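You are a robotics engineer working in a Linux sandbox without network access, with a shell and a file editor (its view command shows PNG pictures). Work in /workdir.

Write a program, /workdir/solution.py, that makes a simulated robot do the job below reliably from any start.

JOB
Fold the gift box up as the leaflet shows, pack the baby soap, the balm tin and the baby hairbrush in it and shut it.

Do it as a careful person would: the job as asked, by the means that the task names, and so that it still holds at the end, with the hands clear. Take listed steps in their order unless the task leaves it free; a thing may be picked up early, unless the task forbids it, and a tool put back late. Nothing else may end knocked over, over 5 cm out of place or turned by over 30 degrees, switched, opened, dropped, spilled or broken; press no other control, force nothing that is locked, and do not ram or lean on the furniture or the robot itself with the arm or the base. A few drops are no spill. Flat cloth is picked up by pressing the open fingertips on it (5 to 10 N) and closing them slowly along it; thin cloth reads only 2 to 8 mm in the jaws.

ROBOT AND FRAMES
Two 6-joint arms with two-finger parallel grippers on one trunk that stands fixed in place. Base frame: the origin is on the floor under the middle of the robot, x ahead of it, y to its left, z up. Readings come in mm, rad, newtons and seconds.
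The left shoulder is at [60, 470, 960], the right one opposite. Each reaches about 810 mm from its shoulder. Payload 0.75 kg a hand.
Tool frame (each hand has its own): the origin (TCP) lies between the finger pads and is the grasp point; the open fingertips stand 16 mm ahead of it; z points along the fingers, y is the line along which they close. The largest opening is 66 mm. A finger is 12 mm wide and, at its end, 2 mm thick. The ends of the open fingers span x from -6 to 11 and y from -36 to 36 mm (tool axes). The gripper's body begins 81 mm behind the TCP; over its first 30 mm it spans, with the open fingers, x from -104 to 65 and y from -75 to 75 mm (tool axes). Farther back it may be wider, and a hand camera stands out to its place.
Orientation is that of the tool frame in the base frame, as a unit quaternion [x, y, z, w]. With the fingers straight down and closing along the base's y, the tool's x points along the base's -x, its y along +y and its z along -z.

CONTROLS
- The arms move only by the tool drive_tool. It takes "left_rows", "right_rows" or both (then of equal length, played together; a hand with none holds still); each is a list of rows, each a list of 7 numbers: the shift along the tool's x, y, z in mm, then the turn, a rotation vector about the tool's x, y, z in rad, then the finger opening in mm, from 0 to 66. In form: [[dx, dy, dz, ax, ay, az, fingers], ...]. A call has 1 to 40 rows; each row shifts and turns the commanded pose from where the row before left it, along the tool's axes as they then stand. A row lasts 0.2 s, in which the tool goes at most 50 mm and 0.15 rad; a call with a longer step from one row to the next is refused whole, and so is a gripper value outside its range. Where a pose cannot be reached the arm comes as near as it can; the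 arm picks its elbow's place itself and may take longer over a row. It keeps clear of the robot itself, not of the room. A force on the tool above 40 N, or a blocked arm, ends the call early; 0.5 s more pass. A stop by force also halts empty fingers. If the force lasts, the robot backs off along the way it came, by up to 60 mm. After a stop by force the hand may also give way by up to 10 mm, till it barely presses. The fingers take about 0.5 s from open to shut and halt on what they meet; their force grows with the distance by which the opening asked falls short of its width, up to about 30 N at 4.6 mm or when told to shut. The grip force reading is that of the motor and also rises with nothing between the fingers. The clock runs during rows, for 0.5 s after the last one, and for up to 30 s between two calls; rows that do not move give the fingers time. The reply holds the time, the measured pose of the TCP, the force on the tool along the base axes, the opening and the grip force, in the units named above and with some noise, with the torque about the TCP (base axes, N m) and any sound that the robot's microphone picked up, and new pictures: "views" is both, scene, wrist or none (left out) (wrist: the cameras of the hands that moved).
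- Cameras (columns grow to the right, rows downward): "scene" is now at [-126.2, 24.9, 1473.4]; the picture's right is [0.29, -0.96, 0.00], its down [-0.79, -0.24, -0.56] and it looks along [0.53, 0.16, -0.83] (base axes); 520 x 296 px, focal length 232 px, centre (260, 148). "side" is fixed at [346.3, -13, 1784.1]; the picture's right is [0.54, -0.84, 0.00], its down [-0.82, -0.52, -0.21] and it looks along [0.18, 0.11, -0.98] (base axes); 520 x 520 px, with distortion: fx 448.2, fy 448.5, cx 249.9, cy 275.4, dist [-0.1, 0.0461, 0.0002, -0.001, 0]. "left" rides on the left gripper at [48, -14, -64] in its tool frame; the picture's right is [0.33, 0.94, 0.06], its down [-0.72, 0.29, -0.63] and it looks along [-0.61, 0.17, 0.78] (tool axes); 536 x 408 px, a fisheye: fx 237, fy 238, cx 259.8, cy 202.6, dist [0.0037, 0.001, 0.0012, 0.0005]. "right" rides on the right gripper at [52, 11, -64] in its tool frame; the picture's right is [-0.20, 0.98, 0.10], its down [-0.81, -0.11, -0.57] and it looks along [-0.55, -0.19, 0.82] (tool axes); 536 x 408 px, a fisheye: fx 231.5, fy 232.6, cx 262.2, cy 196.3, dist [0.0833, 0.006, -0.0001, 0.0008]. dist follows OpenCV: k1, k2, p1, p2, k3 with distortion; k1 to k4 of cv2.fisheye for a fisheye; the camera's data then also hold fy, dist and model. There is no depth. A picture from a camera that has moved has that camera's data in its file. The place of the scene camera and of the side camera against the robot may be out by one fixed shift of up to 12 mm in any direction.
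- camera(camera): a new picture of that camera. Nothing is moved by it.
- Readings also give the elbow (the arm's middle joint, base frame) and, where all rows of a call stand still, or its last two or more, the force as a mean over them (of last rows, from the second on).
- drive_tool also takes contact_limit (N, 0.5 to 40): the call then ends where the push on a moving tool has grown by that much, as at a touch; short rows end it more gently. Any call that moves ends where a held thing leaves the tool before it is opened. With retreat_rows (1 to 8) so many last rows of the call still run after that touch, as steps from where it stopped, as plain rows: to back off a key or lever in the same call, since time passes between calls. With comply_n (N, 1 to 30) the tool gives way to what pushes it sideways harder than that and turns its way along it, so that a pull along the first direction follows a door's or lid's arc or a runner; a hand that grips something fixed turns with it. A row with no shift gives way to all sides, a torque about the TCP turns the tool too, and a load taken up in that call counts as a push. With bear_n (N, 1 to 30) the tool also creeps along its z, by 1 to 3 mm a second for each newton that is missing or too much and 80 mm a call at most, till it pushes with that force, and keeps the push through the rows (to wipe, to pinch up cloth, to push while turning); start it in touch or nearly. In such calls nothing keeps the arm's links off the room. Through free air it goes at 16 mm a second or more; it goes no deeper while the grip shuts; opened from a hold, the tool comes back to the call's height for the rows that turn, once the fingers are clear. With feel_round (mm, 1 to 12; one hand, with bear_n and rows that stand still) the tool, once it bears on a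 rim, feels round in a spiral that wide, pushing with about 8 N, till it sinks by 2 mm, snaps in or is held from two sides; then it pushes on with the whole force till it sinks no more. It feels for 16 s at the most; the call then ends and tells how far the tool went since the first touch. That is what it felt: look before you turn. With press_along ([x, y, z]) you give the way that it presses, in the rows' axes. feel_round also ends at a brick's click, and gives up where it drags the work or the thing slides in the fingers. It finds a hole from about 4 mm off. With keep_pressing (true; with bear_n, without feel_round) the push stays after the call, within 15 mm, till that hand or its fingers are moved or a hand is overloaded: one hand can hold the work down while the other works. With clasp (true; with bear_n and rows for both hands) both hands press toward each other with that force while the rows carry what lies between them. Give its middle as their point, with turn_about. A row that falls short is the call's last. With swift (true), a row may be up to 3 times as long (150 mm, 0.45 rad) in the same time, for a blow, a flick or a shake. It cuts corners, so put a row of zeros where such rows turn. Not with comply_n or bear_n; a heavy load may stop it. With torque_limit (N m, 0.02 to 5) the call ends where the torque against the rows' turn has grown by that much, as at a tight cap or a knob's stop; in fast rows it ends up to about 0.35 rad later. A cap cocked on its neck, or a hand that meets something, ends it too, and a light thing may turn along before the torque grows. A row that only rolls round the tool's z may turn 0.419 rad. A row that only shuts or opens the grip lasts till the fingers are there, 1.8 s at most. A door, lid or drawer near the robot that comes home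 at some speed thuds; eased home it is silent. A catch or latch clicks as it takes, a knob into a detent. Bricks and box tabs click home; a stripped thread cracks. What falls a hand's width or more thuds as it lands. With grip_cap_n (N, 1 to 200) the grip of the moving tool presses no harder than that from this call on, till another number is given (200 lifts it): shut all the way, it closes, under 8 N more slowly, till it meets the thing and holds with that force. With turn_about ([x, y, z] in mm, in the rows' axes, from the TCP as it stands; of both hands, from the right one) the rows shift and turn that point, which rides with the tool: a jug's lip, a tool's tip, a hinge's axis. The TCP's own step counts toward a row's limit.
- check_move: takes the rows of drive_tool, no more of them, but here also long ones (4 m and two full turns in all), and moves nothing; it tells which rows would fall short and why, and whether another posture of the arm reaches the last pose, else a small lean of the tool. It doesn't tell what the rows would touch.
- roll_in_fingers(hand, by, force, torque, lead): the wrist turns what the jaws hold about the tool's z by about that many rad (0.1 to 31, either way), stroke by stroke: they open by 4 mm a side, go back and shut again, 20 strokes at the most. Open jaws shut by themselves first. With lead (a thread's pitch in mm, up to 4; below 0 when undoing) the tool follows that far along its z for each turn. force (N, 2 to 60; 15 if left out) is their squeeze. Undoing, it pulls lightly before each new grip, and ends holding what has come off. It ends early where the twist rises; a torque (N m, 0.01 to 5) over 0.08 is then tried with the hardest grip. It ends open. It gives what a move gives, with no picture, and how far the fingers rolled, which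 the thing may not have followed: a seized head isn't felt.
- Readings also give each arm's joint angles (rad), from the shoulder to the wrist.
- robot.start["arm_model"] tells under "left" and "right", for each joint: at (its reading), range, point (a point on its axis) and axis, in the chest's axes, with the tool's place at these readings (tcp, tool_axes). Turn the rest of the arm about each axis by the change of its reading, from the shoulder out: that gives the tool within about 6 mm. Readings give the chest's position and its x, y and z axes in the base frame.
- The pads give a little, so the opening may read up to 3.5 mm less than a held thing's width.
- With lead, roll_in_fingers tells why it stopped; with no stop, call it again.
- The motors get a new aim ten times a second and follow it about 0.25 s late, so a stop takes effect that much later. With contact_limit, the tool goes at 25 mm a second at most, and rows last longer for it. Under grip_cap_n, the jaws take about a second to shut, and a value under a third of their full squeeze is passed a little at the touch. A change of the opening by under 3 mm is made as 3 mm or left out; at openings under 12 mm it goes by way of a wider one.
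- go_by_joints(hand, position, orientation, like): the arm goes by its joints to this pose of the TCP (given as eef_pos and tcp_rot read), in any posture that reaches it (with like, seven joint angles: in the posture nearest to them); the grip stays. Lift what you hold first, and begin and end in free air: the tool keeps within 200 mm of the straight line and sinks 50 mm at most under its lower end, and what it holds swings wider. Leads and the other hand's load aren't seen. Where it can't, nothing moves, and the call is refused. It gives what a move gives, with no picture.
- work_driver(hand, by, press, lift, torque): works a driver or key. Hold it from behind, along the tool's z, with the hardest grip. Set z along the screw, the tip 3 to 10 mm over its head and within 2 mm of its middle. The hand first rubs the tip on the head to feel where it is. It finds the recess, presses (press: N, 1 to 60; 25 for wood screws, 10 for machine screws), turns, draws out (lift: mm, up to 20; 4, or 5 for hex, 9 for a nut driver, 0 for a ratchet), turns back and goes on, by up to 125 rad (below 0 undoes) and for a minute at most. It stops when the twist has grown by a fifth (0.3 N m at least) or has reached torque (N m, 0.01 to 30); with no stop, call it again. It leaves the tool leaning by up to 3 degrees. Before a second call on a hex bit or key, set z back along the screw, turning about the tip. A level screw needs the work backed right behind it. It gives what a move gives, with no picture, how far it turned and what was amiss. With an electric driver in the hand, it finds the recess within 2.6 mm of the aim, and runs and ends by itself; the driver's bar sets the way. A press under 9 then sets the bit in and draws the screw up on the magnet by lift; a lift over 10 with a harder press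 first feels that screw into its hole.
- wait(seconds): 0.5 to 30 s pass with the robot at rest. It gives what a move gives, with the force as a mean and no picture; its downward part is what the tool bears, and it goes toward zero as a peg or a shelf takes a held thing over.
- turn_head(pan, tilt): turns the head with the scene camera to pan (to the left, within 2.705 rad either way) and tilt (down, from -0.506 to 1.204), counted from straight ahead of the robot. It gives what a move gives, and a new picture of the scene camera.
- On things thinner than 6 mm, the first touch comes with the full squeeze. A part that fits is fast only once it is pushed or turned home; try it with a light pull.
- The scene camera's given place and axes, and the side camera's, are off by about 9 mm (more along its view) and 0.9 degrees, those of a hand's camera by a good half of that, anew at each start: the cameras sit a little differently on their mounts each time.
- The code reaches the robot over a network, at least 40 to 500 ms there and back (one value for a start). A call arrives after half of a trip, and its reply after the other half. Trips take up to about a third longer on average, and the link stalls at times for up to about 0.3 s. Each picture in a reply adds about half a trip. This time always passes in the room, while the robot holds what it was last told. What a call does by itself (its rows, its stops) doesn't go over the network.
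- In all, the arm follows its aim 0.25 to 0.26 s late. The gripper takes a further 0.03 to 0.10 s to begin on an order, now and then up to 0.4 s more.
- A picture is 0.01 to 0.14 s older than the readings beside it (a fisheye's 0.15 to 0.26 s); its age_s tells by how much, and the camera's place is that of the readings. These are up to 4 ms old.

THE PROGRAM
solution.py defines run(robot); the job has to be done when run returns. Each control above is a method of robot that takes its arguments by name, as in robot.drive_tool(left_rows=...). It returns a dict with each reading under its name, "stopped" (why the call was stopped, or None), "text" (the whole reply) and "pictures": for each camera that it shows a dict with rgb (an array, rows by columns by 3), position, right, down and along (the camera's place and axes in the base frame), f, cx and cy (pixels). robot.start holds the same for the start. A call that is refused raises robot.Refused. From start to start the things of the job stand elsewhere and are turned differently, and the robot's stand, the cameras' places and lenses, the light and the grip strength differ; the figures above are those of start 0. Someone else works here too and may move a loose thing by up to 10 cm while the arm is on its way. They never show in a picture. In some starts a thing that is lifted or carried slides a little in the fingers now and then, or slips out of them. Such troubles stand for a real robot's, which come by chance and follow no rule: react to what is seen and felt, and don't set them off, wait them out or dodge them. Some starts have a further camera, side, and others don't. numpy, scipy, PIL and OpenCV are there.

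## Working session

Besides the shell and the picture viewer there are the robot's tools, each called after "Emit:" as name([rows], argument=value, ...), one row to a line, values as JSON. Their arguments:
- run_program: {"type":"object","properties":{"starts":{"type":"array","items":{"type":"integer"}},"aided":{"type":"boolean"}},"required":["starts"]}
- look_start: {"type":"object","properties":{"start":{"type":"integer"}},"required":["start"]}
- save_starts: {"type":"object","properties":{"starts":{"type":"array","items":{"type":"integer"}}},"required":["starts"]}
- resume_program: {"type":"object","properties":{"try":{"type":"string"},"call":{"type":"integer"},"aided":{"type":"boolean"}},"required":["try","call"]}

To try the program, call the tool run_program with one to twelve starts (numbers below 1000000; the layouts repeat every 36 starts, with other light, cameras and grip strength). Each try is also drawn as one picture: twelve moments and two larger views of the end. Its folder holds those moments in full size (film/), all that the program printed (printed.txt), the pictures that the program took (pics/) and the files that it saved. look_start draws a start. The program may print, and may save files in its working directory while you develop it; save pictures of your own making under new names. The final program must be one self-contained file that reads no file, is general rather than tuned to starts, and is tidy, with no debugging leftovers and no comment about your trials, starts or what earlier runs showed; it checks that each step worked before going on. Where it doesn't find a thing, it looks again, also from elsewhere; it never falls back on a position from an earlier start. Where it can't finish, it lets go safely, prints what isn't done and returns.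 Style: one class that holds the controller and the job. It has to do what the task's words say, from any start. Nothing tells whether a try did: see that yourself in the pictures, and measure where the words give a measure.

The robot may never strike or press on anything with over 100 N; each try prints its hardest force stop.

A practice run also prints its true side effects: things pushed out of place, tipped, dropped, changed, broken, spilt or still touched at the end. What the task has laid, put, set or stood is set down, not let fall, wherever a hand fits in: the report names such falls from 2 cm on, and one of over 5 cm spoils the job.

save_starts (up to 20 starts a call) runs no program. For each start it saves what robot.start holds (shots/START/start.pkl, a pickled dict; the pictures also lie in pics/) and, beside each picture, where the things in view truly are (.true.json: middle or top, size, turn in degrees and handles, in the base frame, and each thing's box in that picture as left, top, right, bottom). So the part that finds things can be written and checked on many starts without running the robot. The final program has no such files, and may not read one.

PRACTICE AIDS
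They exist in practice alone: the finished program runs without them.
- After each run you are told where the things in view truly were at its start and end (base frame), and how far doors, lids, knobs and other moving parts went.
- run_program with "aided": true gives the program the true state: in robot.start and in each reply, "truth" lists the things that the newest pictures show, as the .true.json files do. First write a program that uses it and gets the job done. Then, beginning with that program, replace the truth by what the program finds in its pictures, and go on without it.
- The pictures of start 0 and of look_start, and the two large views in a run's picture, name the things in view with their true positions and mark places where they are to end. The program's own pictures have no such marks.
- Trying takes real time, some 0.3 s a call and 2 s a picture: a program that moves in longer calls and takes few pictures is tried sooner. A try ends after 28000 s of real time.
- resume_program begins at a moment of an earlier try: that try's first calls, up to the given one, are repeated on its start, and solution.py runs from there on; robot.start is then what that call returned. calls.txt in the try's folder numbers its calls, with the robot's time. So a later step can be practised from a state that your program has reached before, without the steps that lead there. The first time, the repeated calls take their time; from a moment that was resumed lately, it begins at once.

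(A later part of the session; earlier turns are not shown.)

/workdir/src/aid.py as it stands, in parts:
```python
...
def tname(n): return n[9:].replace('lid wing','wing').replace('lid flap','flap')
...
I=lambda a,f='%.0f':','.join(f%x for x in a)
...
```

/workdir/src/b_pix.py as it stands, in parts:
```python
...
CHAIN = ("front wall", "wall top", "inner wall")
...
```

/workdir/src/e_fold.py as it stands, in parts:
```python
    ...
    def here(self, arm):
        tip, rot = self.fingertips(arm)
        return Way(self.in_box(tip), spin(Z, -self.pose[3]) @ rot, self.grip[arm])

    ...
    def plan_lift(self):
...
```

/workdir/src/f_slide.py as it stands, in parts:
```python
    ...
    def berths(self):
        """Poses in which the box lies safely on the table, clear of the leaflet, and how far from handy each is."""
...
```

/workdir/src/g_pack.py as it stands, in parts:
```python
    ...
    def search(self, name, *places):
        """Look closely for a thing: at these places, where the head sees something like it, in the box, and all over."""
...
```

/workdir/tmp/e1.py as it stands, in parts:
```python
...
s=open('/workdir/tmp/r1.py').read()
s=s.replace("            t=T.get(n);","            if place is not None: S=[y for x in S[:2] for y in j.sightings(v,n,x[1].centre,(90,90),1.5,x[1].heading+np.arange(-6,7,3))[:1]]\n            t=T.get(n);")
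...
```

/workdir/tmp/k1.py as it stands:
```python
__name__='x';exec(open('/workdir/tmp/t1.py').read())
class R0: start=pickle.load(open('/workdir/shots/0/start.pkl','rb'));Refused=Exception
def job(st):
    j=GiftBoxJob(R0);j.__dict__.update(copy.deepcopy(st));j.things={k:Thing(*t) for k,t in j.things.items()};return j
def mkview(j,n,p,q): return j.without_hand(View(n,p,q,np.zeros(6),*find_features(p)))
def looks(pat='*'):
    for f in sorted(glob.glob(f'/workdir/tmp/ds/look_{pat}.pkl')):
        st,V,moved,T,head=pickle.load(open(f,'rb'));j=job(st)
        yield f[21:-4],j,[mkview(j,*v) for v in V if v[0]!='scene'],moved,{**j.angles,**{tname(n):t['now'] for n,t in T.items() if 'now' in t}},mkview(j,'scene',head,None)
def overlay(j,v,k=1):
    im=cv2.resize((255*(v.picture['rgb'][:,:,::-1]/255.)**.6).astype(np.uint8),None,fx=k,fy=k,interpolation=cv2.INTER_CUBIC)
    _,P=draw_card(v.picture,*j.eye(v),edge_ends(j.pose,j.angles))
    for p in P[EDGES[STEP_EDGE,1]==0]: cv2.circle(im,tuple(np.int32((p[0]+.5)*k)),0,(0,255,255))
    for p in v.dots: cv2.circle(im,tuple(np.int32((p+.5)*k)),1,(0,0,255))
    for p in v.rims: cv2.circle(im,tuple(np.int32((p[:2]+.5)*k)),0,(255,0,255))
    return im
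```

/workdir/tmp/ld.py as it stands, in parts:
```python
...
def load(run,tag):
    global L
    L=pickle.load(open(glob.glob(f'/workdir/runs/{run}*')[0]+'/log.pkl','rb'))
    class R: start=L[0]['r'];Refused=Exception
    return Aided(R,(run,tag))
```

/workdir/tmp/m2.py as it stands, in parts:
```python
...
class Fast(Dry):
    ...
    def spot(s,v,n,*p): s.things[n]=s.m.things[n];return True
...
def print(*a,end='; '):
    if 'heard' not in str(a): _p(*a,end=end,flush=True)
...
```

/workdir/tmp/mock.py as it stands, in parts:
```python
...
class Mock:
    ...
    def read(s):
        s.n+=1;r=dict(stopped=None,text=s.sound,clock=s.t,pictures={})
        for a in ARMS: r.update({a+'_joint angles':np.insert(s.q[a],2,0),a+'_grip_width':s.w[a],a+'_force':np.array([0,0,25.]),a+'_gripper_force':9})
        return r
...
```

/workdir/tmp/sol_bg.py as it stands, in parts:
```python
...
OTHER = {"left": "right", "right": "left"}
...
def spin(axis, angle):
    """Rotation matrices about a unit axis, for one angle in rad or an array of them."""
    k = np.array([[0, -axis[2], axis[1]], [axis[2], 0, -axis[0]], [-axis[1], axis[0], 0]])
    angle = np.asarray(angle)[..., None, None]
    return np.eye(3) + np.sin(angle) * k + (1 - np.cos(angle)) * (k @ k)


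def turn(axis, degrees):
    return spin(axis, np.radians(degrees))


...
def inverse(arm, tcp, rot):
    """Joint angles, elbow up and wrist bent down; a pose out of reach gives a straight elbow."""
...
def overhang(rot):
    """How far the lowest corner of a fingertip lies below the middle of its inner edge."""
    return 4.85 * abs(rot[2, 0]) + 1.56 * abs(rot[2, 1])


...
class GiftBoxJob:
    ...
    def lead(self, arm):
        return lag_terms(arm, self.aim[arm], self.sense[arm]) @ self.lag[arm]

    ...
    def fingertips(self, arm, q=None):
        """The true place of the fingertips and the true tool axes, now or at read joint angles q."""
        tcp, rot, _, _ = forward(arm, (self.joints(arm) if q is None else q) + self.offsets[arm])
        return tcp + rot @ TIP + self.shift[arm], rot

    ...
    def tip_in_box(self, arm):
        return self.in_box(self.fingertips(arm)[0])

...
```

```bash
cd /workdir && export OMP_NUM_THREADS=1 && cat > tmp/c2.py <<'EOF'
exec(open('/workdir/tmp/k1.py').read())
def looks_of(L):
    T={};out=[]
    for i,e in enumerate(L):
        T.update({tname(t['name']):t['now'] for t in e['r'].get('truth') or [] if 'now' in t})
        if e.get('mark')=='look': out.append((i,dict(T),e['state']))
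    return out
if sys.argv[0].endswith('c2.py'):
  for d in sorted(glob.glob('/workdir/runs/09[89]*')):
    o=open(d+'/out.txt').read();m=re.search(r'(\d+) raise the back',o)
    if not m: continue
    L=pickle.load(open(d+'/log.pkl','rb'));n=int(m[1]);K=looks_of(L);k=max(k for k,x in enumerate(K) if x[0]<n)
    j=job(K[k][2]);_,arm,(_,(above,grasp,*_),ways),hold=j.plan_lift()
    print(d[-3:],K[k][0],n,arm,'x%.0f'%grasp.tip[0],'z',I(grasp.rot[:,2],'%.2f'),'xx',I(grasp.rot[:,0],'%.1f'),'lw',*['%.0f'%x[1]['left wing'] for x in K[k:k+5]],'rw',*['%.0f'%x[1]['right wing'] for x in K[k:k+3]],'bw %.0f'%K[k+1][1]['back wall'],'flap %.0f'%K[k][1]['flap'])
EOF
python3 tmp/c2.py
```

```text
108 1087 1101 left x-78 z -0.07,0.00,-1.00 xx -0.0,-1.0,0.0 lw 96 93 94 92 92 rw 97 97 97 bw 18 flap 66
t75 1010 1027 left x-78 z -0.07,0.00,-1.00 xx -0.0,-1.0,0.0 lw 94 93 93 93 93 rw 95 95 95 bw 25 flap 66
t79 1028 1046 left x-78 z -0.07,0.00,-1.00 xx -0.0,-1.0,0.0 lw 94 93 93 93 93 rw 96 96 96 bw 27 flap 67
t81 906 921 left x-78 z -0.07,0.00,-1.00 xx -0.0,-1.0,0.0 lw 94 92 92 92 88 rw 96 96 96 bw 27 flap 58
t86 1113 1130 left x-78 z 0.14,-0.00,-0.99 xx -0.0,-1.0,0.0 lw 95 86 86 86 86 rw 94 94 94 bw 27 flap 48
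109 975 990 left x-78 z -0.07,0.00,-1.00 xx -0.0,-1.0,0.0 lw 98 94 94 94 94 rw 94 94 94 bw 26 flap 47
119 1164 1178 left x-78 z 0.14,-0.00,-0.99 xx -0.0,-1.0,0.0 lw 98 85 85 85 85 rw 95 95 95 bw 28 flap 69
121 1089 1105 left x-78 z 0.14,-0.00,-0.99 xx -0.0,-1.0,0.0 lw 96 85 85 85 85 rw 94 94 94 bw 26 flap 64
133 923 937 left x-78 z -0.07,0.00,-1.00 xx -0.0,-1.0,0.0 lw 96 93 93 93 93 rw 95 95 95 bw 26 flap 68
139 1070 1086 left x-78 z 0.14,-0.00,-0.99 xx -0.0,-1.0,0.0 lw 97 85 85 85 85 rw 94 94 94 bw 27 flap 65
142 902 916 left x-78 z -0.07,0.00,-1.00 xx -0.0,-1.0,0.0 lw 96 94 94 94 94 rw 95 95 95 bw 20 flap 47
```

```bash
cd /workdir && export OMP_NUM_THREADS=1 && cat > tmp/c3.py <<'EOF'
exec(open('/workdir/tmp/k1.py').read())
for d in sorted(glob.glob('/workdir/runs/'+sys.argv[1]+'*')):
    L=pickle.load(open(d+'/log.pkl','rb'))
    for i,e in enumerate(L):
        for st,v,name,a in e.get('spots',[]):
            if name not in sys.argv[2:]: continue
            arm=v[0];T={t['name']:t for t in e['r'].get('truth') or []}
            for k in range(i+1,min(i+14,len(L)-6)):
                r=L[k]['r']
                if L[k]['tag']!='drive_tool': break
                if r[arm+'_gripper_force']>6 and L[k+1]['tag']=='drive_tool' and (L[k+1]['r'][arm+'_eef_pos'][2]>r[arm+'_eef_pos'][2]+8 or L[k+1]['r'][arm+'_gripper_force']<3):
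                    j=job(st);tip,rot=j.fingertips(arm,np.delete(r[arm+'_joint angles'],2));j.spot(mkview(j,*v),name,a[0],.3);t=j.things[name];R=turn(Z,t.heading)
                    print(d[-3:],k,name,arm[0],'at',I(((tip-t.centre)@R)[:2]),'h %.1f'%(tip[2]-j.pose[2]),'z',I(rot[:,2]@R,'%.2f'),'w',*['%.1f'%L[m]['r'].get(arm+'_grip_width',-1) for m in range(k,k+4)],'F%.0f'%r[arm+'_force'][2]);break
EOF
python3 tmp/c3.py '09[89]' brush
```

```text
108 46 brush r at -3,1 h -2.0 z -0.00,0.00,-1.00 w 15.6 15.6 15.6 15.6 F6
108 1175 brush r at -0,-1 h 0.6 z -0.15,0.17,-0.97 w 17.9 17.9 17.9 17.9 F3
t75 1048 brush r at -3,-5 h 2.8 z -0.16,0.17,-0.97 w 16.4 15.6 15.6 15.6 F3
t79 44 brush r at -4,1 h -0.1 z -0.00,-0.00,-1.00 w 15.4 15.4 15.4 15.4 F11
t79 1072 brush r at -0,0 h -0.3 z -0.16,-0.00,-0.99 w 15.4 15.4 15.4 15.4 F12
t81 50 brush r at -1,0 h 3.9 z -0.00,-0.17,-0.98 w 15.6 15.6 15.6 15.6 F6
t81 941 brush r at -2,7 h 4.4 z -0.31,-0.16,-0.94 w 17.5 15.6 15.6 15.6 F8
t81 1486 brush r at -1,4 h 5.4 z -0.16,-0.17,-0.97 w 18.7 15.6 15.6 15.6 F5
t81 1506 brush r at -0,-3 h 4.0 z -0.28,-0.21,-0.94 w 17.8 15.6 0.0 0.0 F10
t86 86 brush r at -2,1 h 1.9 z -0.16,0.00,-0.99 w 15.4 15.4 15.4 15.4 F1
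t86 1155 brush r at -2,1 h 2.8 z -0.30,0.18,-0.94 w 0.0 0.0 0.0 0.0 F1
t86 1177 brush r at 1,5 h 1.9 z 0.30,-0.17,-0.94 w 15.4 15.4 15.4 15.4 F5
109 62 brush r at 1,-9 h 2.9 z 0.31,-0.01,-0.95 w 15.4 15.7 15.7 15.7 F5
109 1010 brush r at -2,3 h 4.5 z 0.15,-0.31,-0.94 w 15.4 15.4 15.4 15.4 F7
110 86 brush r at -2,-1 h 4.7 z -0.43,0.31,-0.85 w 18.7 15.5 15.5 15.5 F3
113 112 brush l at 1,-0 h 7.0 z -0.41,-0.42,-0.81 w 19.8 0.0 0.0 0.0 F5
113 140 brush l at 0,-1 h 5.4 z -0.43,-0.31,-0.85 w 16.6 15.5 15.5 15.5 F2
113 195 brush r at -248,-146 h 3.4 z 0.07,-0.53,-0.85 w 15.5 29.5 29.5 29.5 F1
119 118 brush l at 2,-2 h 4.1 z 0.45,-0.18,-0.88 w 15.5 15.5 15.5 15.5 F2
119 154 brush r at 1,-0 h 0.1 z 0.00,0.00,-1.00 w 15.5 15.5 15.5 15.5 F3
119 1198 brush r at 0,3 h 2.3 z 0.30,-0.17,-0.94 w 15.5 15.5 15.5 15.5 F4
119 1284 brush r at -1,-47 h 49.7 z -0.02,0.37,-0.93 w 0.0 0.0 0.0 0.0 F13
119 1324 brush r at -1,-44 h 50.2 z -0.03,0.37,-0.93 w 0.0 0.0 0.0 0.0 F10
119 1408 brush r at -0,-46 h 50.0 z -0.01,0.37,-0.93 w 0.0 0.0 0.0 0.0 F8
119 1445 brush r at -3,-43 h 50.6 z -0.02,0.37,-0.93 w 0.0 0.0 0.0 0.0 F14
121 81 brush r at -0,-1 h 0.4 z -0.00,-0.00,-1.00 w 15.5 15.5 15.5 15.5 F-0
121 1127 brush r at 0,2 h 3.2 z -0.15,-0.16,-0.97 w 20.5 20.1 20.1 20.1 F8
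121 1364 brush r at 93,51 h 51.9 z -0.37,-0.02,-0.93 w 0.0 0.0 0.0 0.0 F15
121 1403 brush r at 97,52 h 52.2 z -0.37,-0.01,-0.93 w 0.0 0.0 0.0 0.0 F12
133 63 brush r at -1,-1 h 2.4 z -0.31,-0.00,-0.95 w 15.6 15.6 15.6 15.6 F2
133 958 brush r at 0,4 h 2.3 z 0.31,-0.17,-0.94 w 15.6 15.6 15.6 15.6 F4
133 1016 brush r at 1,3 h 5.4 z 0.31,-0.17,-0.93 w 15.6 15.6 15.6 15.6 F4
133 1036 brush r at 0,-1 h 2.4 z -0.31,0.18,-0.94 w 20.0 0.0 0.0 0.0 F5
133 1068 brush r at -1,-3 h 2.8 z -0.31,0.17,-0.93 w 19.2 15.6 15.6 15.6 F5
133 1105 brush r at 1,1 h 3.7 z 0.31,-0.17,-0.94 w 15.2 15.2 15.2 15.2 F1
133 1132 brush r at 0,3 h 5.9 z 0.31,-0.16,-0.94 w 15.2 15.2 15.2 15.2 F3
133 1152 brush r at 1,-1 h 3.1 z -0.30,0.18,-0.94 w 19.2 0.0 0.0 0.0 F7
139 104 brush r at 0,-1 h 6.5 z -0.27,-0.52,-0.81 w 18.9 16.2 16.0 16.0 F3
139 1106 brush r at -2,-2 h 5.3 z -0.31,0.17,-0.93 w 19.8 15.5 15.4 15.4 F5
139 1270 brush r at -10,46 h 51.9 z 0.02,-0.37,-0.93 w 0.0 0.0 0.0 0.0 F14
139 1309 brush r at -10,46 h 52.5 z 0.02,-0.38,-0.93 w 0.0 0.0 0.0 0.0 F15
142 936 brush r at 0,0 h 7.4 z -0.56,-0.31,-0.77 w 21.6 19.6 19.3 19.3 F3
142 1026 brush r at 97,32 h 51.4 z -0.37,0.05,-0.93 w 0.0 0.0 0.0 0.0 F13
```

```bash
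cd /workdir && export OMP_NUM_THREADS=1 && cat > tmp/c4.py <<'EOF'
exec(open('/workdir/tmp/c2.py').read())
for d in sorted(glob.glob('/workdir/runs/'+sys.argv[1]+'*')):
    o=open(d+'/out.txt').read();m=re.search(r'(\d+) roll the inner wall in \d+ (\w+)',o)
    if not m: continue
    L=pickle.load(open(d+'/log.pkl','rb'));n=int(m[1]);K=looks_of(L);k=max(k for k,x in enumerate(K) if x[0]<n);arm=m[2]
    j=job(K[k][2]);P=[]
    for e in L[K[k][0]:n]:
        r=e['r']
        if e['tag']!='drive_tool' or abs(r[arm+'_grip_width']-44)>3: continue
        j.reading=r;h=j.here(arm);ac=h.rot[:,1]*np.sign(h.rot[1,1]);p=h.tip+ac*r[arm+'_grip_width']/2+91.6*Y-overhang(h.rot)*Z;F=r[arm+'_force']@spin(Z,j.pose[3])
        if p[1]>-12: P.append(f"({p[1]:.0f},{p[2]:.0f}|{-F[1]:.0f},{F[2]:.0f})")
    f=lambda A:I([A[c] for c in CHAIN])
    print(d[-3:],f(K[k][1]),'>',f(K[k+1][1]),*P[:6])
EOF
python3 tmp/c4.py '09[89]'
```

```text
108 45,1,20 > 90,78,101 (-4,68|2,0) (5,65|4,3) (12,60|8,6) (18,55|7,7) (26,50|3,7)
t75 42,1,20 > 90,78,101 (-5,66|2,0) (4,64|8,4) (9,62|10,7) (17,57|7,8) (26,50|3,7)
t79 44,1,22 > 90,78,102 (-5,67|3,0) (5,65|6,3) (11,61|8,7) (20,57|5,6) (27,50|4,6)
t81 38,1,27 > 90,78,101 (-5,66|3,0) (4,66|6,1) (10,61|11,7) (16,57|6,6) (27,51|3,6)
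t86 44,1,16 > 90,78,101 (-5,70|2,1) (6,65|7,4) (11,62|8,5) (19,56|5,7) (26,49|3,6)
109 43,1,23 > 90,76,103 (-5,66|4,0) (3,64|6,2) (10,62|9,6) (16,56|7,9) (26,49|4,6)
110 44,1,20 > 52,34,22 (-5,67|2,-2) (8,68|3,-0) (15,64|4,6) (19,59|2,10) (22,55|3,20)
113 37,1,30 > 52,19,78 (-8,67|3,0) (11,65|4,0) (13,63|6,1) (16,59|3,9) (23,50|3,7)
119 45,1,19 > 90,78,101 (-6,65|3,1) (4,64|7,4) (12,61|9,5) (17,57|6,7) (26,50|4,6)
121 44,1,25 > 90,78,102 (-6,67|2,1) (4,65|5,2) (10,62|9,6) (16,56|6,8) (27,50|2,5)
133 41,1,25 > 90,81,98 (-5,67|3,1) (6,65|5,2) (10,62|8,6) (17,56|7,8) (24,50|5,6)
139 43,1,22 > 90,75,104 (-6,67|3,1) (5,65|5,3) (12,61|9,6) (18,56|7,7) (25,49|5,7)
142 43,1,21 > 90,77,102 (-5,66|2,1) (5,65|5,3) (10,62|9,5) (16,56|7,7) (26,49|4,5)
```

```bash
cd /workdir && export OMP_NUM_THREADS=1 && cat > tmp/c5.py <<'EOF'
exec(open('/workdir/tmp/c2.py').read())
L=pickle.load(open(glob.glob('/workdir/runs/'+sys.argv[1]+'*')[0]+'/log.pkl','rb'));a,b=map(int,sys.argv[2:4]);arm=sys.argv[4]
j=job([e for e in L[:a+1] if 'state' in e][-1]['state'])
for i in range(a,b+1):
    r=L[i]['r']
    if L[i]['tag']!='drive_tool': continue
    j.reading=r;h=j.here(arm);w=r[arm+'_grip_width'];ac=h.rot[:,1]*np.sign(h.rot[1,1]);p=h.tip+91.6*Y-overhang(h.rot)*Z;F=r[arm+'_force']@spin(Z,j.pose[3])
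    print(i,f"lead({I(p+ac*w/2)}) trail({I((p-ac*w/2)[1:])}) F({-F[1]:.0f},{F[2]:.0f}) w{w:.0f} g{r[arm+'_gripper_force']:.0f} H({I(j.tip_in_box(OTHER[arm]))}) {r[OTHER[arm]+'_force'][2]:.0f}")
EOF
python3 tmp/c5.py 099_start113 717 735 right; python3 tmp/c5.py 099_start113 778 787 right; grep -h "robot's body" runs/099_start110/out.txt | head -1;  python3 - <<'EOF'
import pickle
L=pickle.load(open('/workdir/runs/099_start110/log.pkl','rb'))
for i in (322,323,341,342):
    r=L[i]['r'];print(i,r['left_eef_pos'],r['left_tcp_rot'],r['left_joint angles'],r['left_elbow'],[l for l in r['text'].split('\n') if 'reach' in l])
EOF
```

```text
717 lead(-0,-22,63) trail(-60,41) F(2,-1) w44 g0 H(1,58,4) 16
718 lead(1,-8,67) trail(-45,45) F(3,0) w44 g0 H(1,58,4) 17
719 lead(-1,11,65) trail(-27,44) F(4,0) w43 g0 H(1,58,4) 17
720 lead(-1,13,63) trail(-25,42) F(6,1) w43 g0 H(1,58,4) 17
721 lead(-1,16,59) trail(-22,36) F(3,9) w44 g0 H(1,58,4) 15
722 lead(1,23,50) trail(-16,29) F(3,7) w44 g0 H(1,58,4) 16
723 lead(2,32,41) trail(-5,28) F(0,4) w39 g1 H(1,58,4) 15
724 lead(-1,37,23) trail(-2,16) F(-1,5) w39 g1 H(1,58,4) 16
725 lead(-1,34,11) trail(-1,10) F(-1,3) w35 g2 H(1,58,4) 16
726 lead(-1,29,4) trail(-2,6) F(1,2) w32 g2 H(1,57,5) -0
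727 lead(-1,29,4) trail(-2,6) F(0,1) w32 g2 H(0,57,4) 18
728 lead(1,28,2) trail(-2,3) F(0,1) w30 g2 H(0,57,5) 2
729 lead(1,28,2) trail(-2,3) F(-1,-2) w30 g2 H(0,57,4) 18
730 lead(0,27,2) trail(-1,3) F(-1,-2) w28 g32 H(0,57,4) 19
731 lead(1,26,2) trail(-1,3) F(-2,-3) w28 g31 H(0,57,4) 18
732 lead(-0,27,1) trail(-1,3) F(-3,-2) w28 g31 H(0,57,4) 18
733 lead(-0,27,1) trail(-1,3) F(-3,-3) w28 g31 H(0,57,4) 18
734 lead(0,27,1) trail(-1,3) F(-7,4) w28 g31 H(1,56,4) 14
735 lead(0,27,1) trail(-1,3) F(-9,3) w28 g32 H(1,56,4) 15
778 lead(35,-24,59) trail(-62,37) F(1,-2) w44 g0 H(-24,56,3) 19
779 lead(35,-15,63) trail(-53,41) F(1,-1) w44 g0 H(-24,56,3) 16
780 lead(36,-4,66) trail(-42,44) F(2,-1) w44 g0 H(-24,56,3) 16
781 lead(33,15,65) trail(-23,43) F(2,0) w44 g0 H(-24,56,3) 18
782 lead(33,15,64) trail(-23,42) F(5,4) w44 g0 H(-24,56,3) 15
783 lead(35,3,53) trail(-35,31) F(2,2) w44 g0 H(-24,56,3) 19
784 lead(35,24,47) trail(-15,27) F(1,4) w44 g0 H(-24,56,3) 16
785 lead(37,26,46) trail(-13,31) F(1,5) w42 g8 H(-23,56,3) 17
786 lead(41,28,44) trail(-14,36) F(5,24) w42 g10 H(-22,56,3) 18
787 lead(43,31,45) trail(-16,38) F(1,1) w48 g4 H(-21,56,3) 5
   ! 323 left hand out of reach, approached as far as the arm can: row 3 (row 3: the arm would meet the robot's body; short by 5.0 mm and 0.0 rad)
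322 [265.6, -43.5, 772.9] [0.579, 0.801, -0.06, 0.142] [1.211, 0.756, 0.0, 1.433, -0.094, 0.651, 0.024] [147.9, 236.9, 1136.9] []
323 [265.7, -40.4, 766.7] [0.576, 0.803, -0.056, 0.141] [1.21, 0.763, 0.0, 1.443, -0.103, 0.641, 0.04] [147.9, 235.9, 1136.1] ["left hand out of reach, approached as far as the arm can: row 3 (row 3: the arm would meet the robot's body; short by 5.0 mm and 0.0 rad)"]
341 [265.8, -39.6, 766.4] [0.577, 0.803, -0.054, 0.137] [1.21, 0.764, 0.0, 1.44, -0.103, 0.651, 0.035] [149.1, 236.0, 1135.1] []
342 [265.7, -39.7, 766.5] [0.577, 0.803, -0.055, 0.139] [1.21, 0.764, 0.0, 1.442, -0.103, 0.648, 0.035] [149.1, 236.0, 1135.1] ["left hand out of reach, approached as far as the arm can: row 3 (row 3: the arm would meet the robot's body; short by 5.0 mm and 0.017 rad)"]
```

```bash
cd /workdir && export OMP_NUM_THREADS=1 && cat > tmp/c6.py <<'EOF'
exec(open('/workdir/tmp/c2.py').read())
L=pickle.load(open(glob.glob('/workdir/runs/'+sys.argv[1]+'*')[0]+'/log.pkl','rb'));a,b,c=map(int,sys.argv[2:5]);arm=sys.argv[5]
j=job(L[a]['state'])
class Replay:
    n=a;Refused=Exception
    def drive_tool(s,**k):
        s.n+=1;r=L[s.n]['r'];q=np.delete(r[arm+'_joint angles'],2)
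        if s.n>=b: qc=inverse(arm,*j.command[arm]);print(s.n,len(k.get(arm+'_rows',[])),'aim',I(j.aim[arm],'%.2f'),'q-aim',I((q-j.aim[arm])*1e3),'cmd-aim',I((qc-j.aim[arm])*1e3),'trim',I(j.trim[arm]*1e3),r['stopped'] or '')
        if s.n>=c: sys.exit()
        return r
j.robot=Replay();print('lag',I(j.lag[arm][12:18]*1e3));exec(sys.argv[6])
EOF
python3 tmp/c6.py 099_start113 706 715 723 right 'j.roll_front(j.plan_roll())'; python3 tmp/c6.py 099_start113 768 779 785 right 'j.roll_front(j.plan_roll())'
```

```text
lag 1,15,5,2,3,3
715 9 aim 0.30,0.94,1.07,0.53,1.33,-0.44 q-aim 6,5,-7,8,3,2 cmd-aim 12,-39,-8,11,-2,-3 trim 0,0,0,0,0,0 
716 6 aim 0.32,0.91,1.09,0.53,1.33,-0.42 q-aim 0,3,0,4,-1,-1 cmd-aim 8,-42,-2,6,-5,-5 trim -4,-3,5,-5,-2,-1 
717 6 aim 0.35,0.89,1.11,0.54,1.32,-0.40 q-aim -4,1,-3,-1,4,-1 cmd-aim 8,-45,-1,2,-5,-5 trim -4,-5,5,-8,-1,-1 
718 6 aim 0.38,0.88,1.13,0.54,1.30,-0.38 q-aim -4,0,-5,-4,1,0 cmd-aim 11,-46,1,3,-8,-4 trim -1,-6,7,-8,-4,-0 
719 4 aim 0.39,0.87,1.14,0.55,1.29,-0.36 q-aim 13,-2,6,-0,-5,4 cmd-aim 43,-40,8,10,-8,-4 trim 2,-6,11,-5,-5,-0 
720 4 aim 0.41,0.87,1.15,0.55,1.28,-0.36 q-aim 2,-1,4,-0,0,1 cmd-aim 41,-32,7,9,-5,-7 trim -8,-5,7,-5,-2,-3 
721 4 aim 0.42,0.88,1.16,0.56,1.26,-0.35 q-aim -7,-2,4,5,3,4 cmd-aim 18,-1,4,1,-8,-8 trim -9,-4,4,-5,-2,-4 
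722 5 aim 0.44,0.88,1.17,0.53,1.22,-0.33 q-aim -6,-1,-1,2,-3,-10 cmd-aim 8,-1,0,-9,-11,-11 trim -4,-3,1,-8,-4,-6 
723 5 aim 0.51,0.87,1.18,0.39,1.16,-0.21 q-aim -2,-3,-4,2,1,-1 cmd-aim -3,-34,0,-13,-10,-3 trim 0,-2,2,-10,-2,0 
lag 1,14,5,2,3,3
779 5 aim 0.37,1.01,0.86,0.53,1.42,-0.31 q-aim -0,4,-5,-0,4,0 cmd-aim 3,-51,2,12,-3,2 trim -13,-9,9,-0,-6,-3 
780 5 aim 0.38,1.00,0.88,0.53,1.40,-0.30 q-aim 2,0,-3,1,-2,-2 cmd-aim 3,-54,5,12,-6,2 trim -13,-12,12,-0,-9,-4 
781 4 aim 0.40,1.00,0.89,0.53,1.39,-0.29 q-aim 20,-1,7,1,-3,-0 cmd-aim 33,-47,10,16,-4,4 trim -14,-12,14,-1,-7,-2 
782 4 aim 0.41,1.00,0.90,0.54,1.38,-0.28 q-aim 6,-5,9,0,-2,0 cmd-aim 27,-41,8,14,-2,4 trim -28,-12,10,-1,-5,-2 
783 4 aim 0.43,1.00,0.91,0.54,1.36,-0.28 q-aim -28,9,-1,-5,2,4 cmd-aim -0,-7,2,6,-3,4 trim -32,-8,3,-2,-4,-2 
784 5 aim 0.45,1.00,0.92,0.51,1.33,-0.25 q-aim -4,7,-8,1,4,-2 cmd-aim 3,-15,1,1,-4,1 trim -13,-14,4,2,-5,-5 
785 5 aim 0.51,0.99,0.94,0.37,1.27,-0.16 q-aim -16,-12,-1,1,9,-18 cmd-aim -10,-52,4,-2,-6,3 trim -10,-20,10,2,-8,-3 
```

```bash
cd /workdir && export OMP_NUM_THREADS=1 && cat > tmp/c7.py <<'EOF'
exec(open('/workdir/tmp/c2.py').read())
for d in sorted(glob.glob('/workdir/runs/'+sys.argv[1]+'*')):
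    L=pickle.load(open(d+'/log.pkl','rb'));j=job([e for e in L if e.get('mark')=='slide'][0]['state'])
    p,c=j.berths();print(d[-3:],'leaflet',I(j.leaflet[0]),I(j.leaflet[21*13]),'berths',*[I(p[k][[0,1,3]]*[1,1,57.3])+'=%.1f'%c[k] for k in np.argsort(c)[:4]])
    if '110' in d: print(j.table)
EOF
python3 tmp/c7.py 099; grep -h ' cal ' runs/099*/out.txt | cut -c1-130
```

```text
109 leaflet 688,593,743 733,119,743 berths 445,20,0=1.9 445,0,0=1.9 445,40,0=2.1 445,-20,0=2.2
110 leaflet 497,161,748 562,634,748 berths 340,-100,0=6.4 355,-100,0=6.5 340,-120,0=6.6 370,-80,0=6.9
[[  -0.07   -1.   -333.83]
 [   0.16   -0.99 -424.81]
 [  -0.     -1.   -360.  ]
 [   0.11   -0.99 -402.56]
 [  -0.78    0.63 -304.3 ]
 [  -0.04    1.   -679.9 ]
 [   0.28    0.96 -744.9 ]
 [  -1.     -0.    113.76]
 [  -0.97   -0.24  140.67]
 [  -0.98   -0.19  160.96]
 [  -0.45   -0.89 -202.14]
 [  -1.     -0.03  126.7 ]
 [  -0.89   -0.45   55.45]
 [  -0.71   -0.71  -76.37]
 [  -1.     -0.04  130.77]
 [  -1.     -0.04  129.48]]
113 leaflet 231,537,732 541,182,732 berths 430,-80,30=6.5 385,-100,15=6.6 415,-60,30=6.6 400,-120,15=6.6
119 leaflet 673,236,745 614,706,745 berths 415,20,0=0.3 400,20,0=0.4 415,40,0=0.7 415,0,0=0.7
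121 leaflet 832,-122,735 837,350,735 berths 445,-20,0=2.2 445,0,0=2.3 445,-40,0=2.5 460,20,0=2.6
133 leaflet 650,233,740 636,711,740 berths 415,20,0=0.3 400,20,0=0.4 415,40,0=0.7 415,0,0=0.7
139 leaflet 621,584,735 625,105,735 berths 400,20,0=1.1 385,20,0=1.1 400,0,0=1.3 385,0,0=1.3
142 leaflet 694,513,733 676,40,733 berths 415,20,0=0.3 400,20,0=0.4 415,40,0=0.7 415,0,0=0.7
34 cal 515,229,743,2 err 1,-0,-1 -0.3,-0.1,-0.1,0.9,2.1,0.3 6,2,0 -0.3,-0.1,-0.1,1.1,0.0,0.1 -1,-2,-0 cpu 4
203 cal 444,15,743,-0 err -1,-1,-1 -0.4,0.2,0.2,0.8,1.7,0.3 6,2,1 -0.2,-0.3,-0.0,1.0,0.1,0.3 -2,-2,-1 cpu 41
36 cal 239,348,748,2 err 3,-9,-2 -1.1,-0.2,0.0,5.8,2.7,-0.9 15,1,1 0.3,0.3,0.5,-4.0,-0.4,-0.0 -6,-0,-1 cpu 4
210 cal 339,-93,754,-1 err -1,-9,4 -1.0,-1.0,-0.5,5.4,3.8,-0.4 14,0,-2 0.3,0.3,0.0,-4.2,-0.2,0.3 -7,0,2 cpu 39
35 cal 296,101,732,26 err -2,-0,-4 -0.2,0.1,0.3,-0.0,0.5,0.9 -1,0,-0 0.1,0.6,0.3,-0.0,-2.1,0.5 -4,0,0 cpu 4
266 cal 439,-76,735,28 err 2,1,-1 -0.4,-0.1,0.1,-0.1,0.9,0.7 1,-1,-1 -0.1,-0.0,0.5,-0.1,-2.0,0.5 -3,1,0 cpu 50
34 cal 393,323,745,29 err 5,2,0 -0.8,-0.1,-0.5,1.4,1.2,1.2 4,2,-1 -1.8,-0.1,-0.2,5.0,-1.0,-0.3 0,-2,1 cpu 4
249 cal 409,14,747,4 err 2,-0,2 -0.4,-0.6,-0.1,1.3,1.3,1.8 4,2,-1 -1.7,-0.3,0.0,5.0,-0.9,-0.1 -0,-2,1 cpu 56
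35 cal 492,306,735,-8 err 3,-1,-1 -0.7,0.0,-0.1,2.5,0.3,-2.0 3,2,-0 0.2,-0.3,0.5,-0.3,-2.7,0.1 -5,-2,0 cpu 4
194 cal 447,-18,735,-1 err 2,-2,-1 -0.6,-0.1,-0.2,2.5,0.3,-1.9 3,2,-1 0.2,-0.1,0.1,-0.3,-2.4,0.1 -5,-2,1 cpu 43
35 cal 359,357,740,0 err -7,-0,-2 -0.7,-0.2,0.2,2.1,0.2,-2.4 -6,2,-0 0.3,0.2,0.1,-0.7,2.0,2.3 2,-1,1 cpu 4
180 cal 415,22,742,-1 err -6,-3,0 -0.8,-0.0,-0.0,2.2,0.2,-2.7 -6,0,1 0.0,-0.2,0.3,-0.8,2.2,2.2 1,1,-0 cpu 31
36 cal 308,395,735,-9 err -1,5,3 -0.6,-0.4,-0.0,-1.1,0.9,-3.6 -2,-2,1 -0.6,-0.3,0.2,3.2,0.1,-1.2 3,0,-1 cpu 4
195 cal 399,25,734,-1 err -2,2,2 0.1,-0.3,-0.1,-0.9,0.9,-2.8 -2,0,1 -0.6,-0.6,0.4,3.1,0.3,-1.0 4,-1,-0 cpu 41
34 cal 442,244,733,45 err -3,2,-1 -0.3,-0.3,0.4,0.8,0.4,0.3 -0,3,-0 -1.3,-0.0,0.1,4.4,2.1,-2.9 4,-3,0 cpu 4
192 cal 416,17,734,1 err -3,1,-1 -0.4,-0.2,0.4,0.7,0.4,0.3 -1,2,-0 -1.4,-0.1,0.2,4.3,2.2,-2.8 5,-2,0 cpu 48
```

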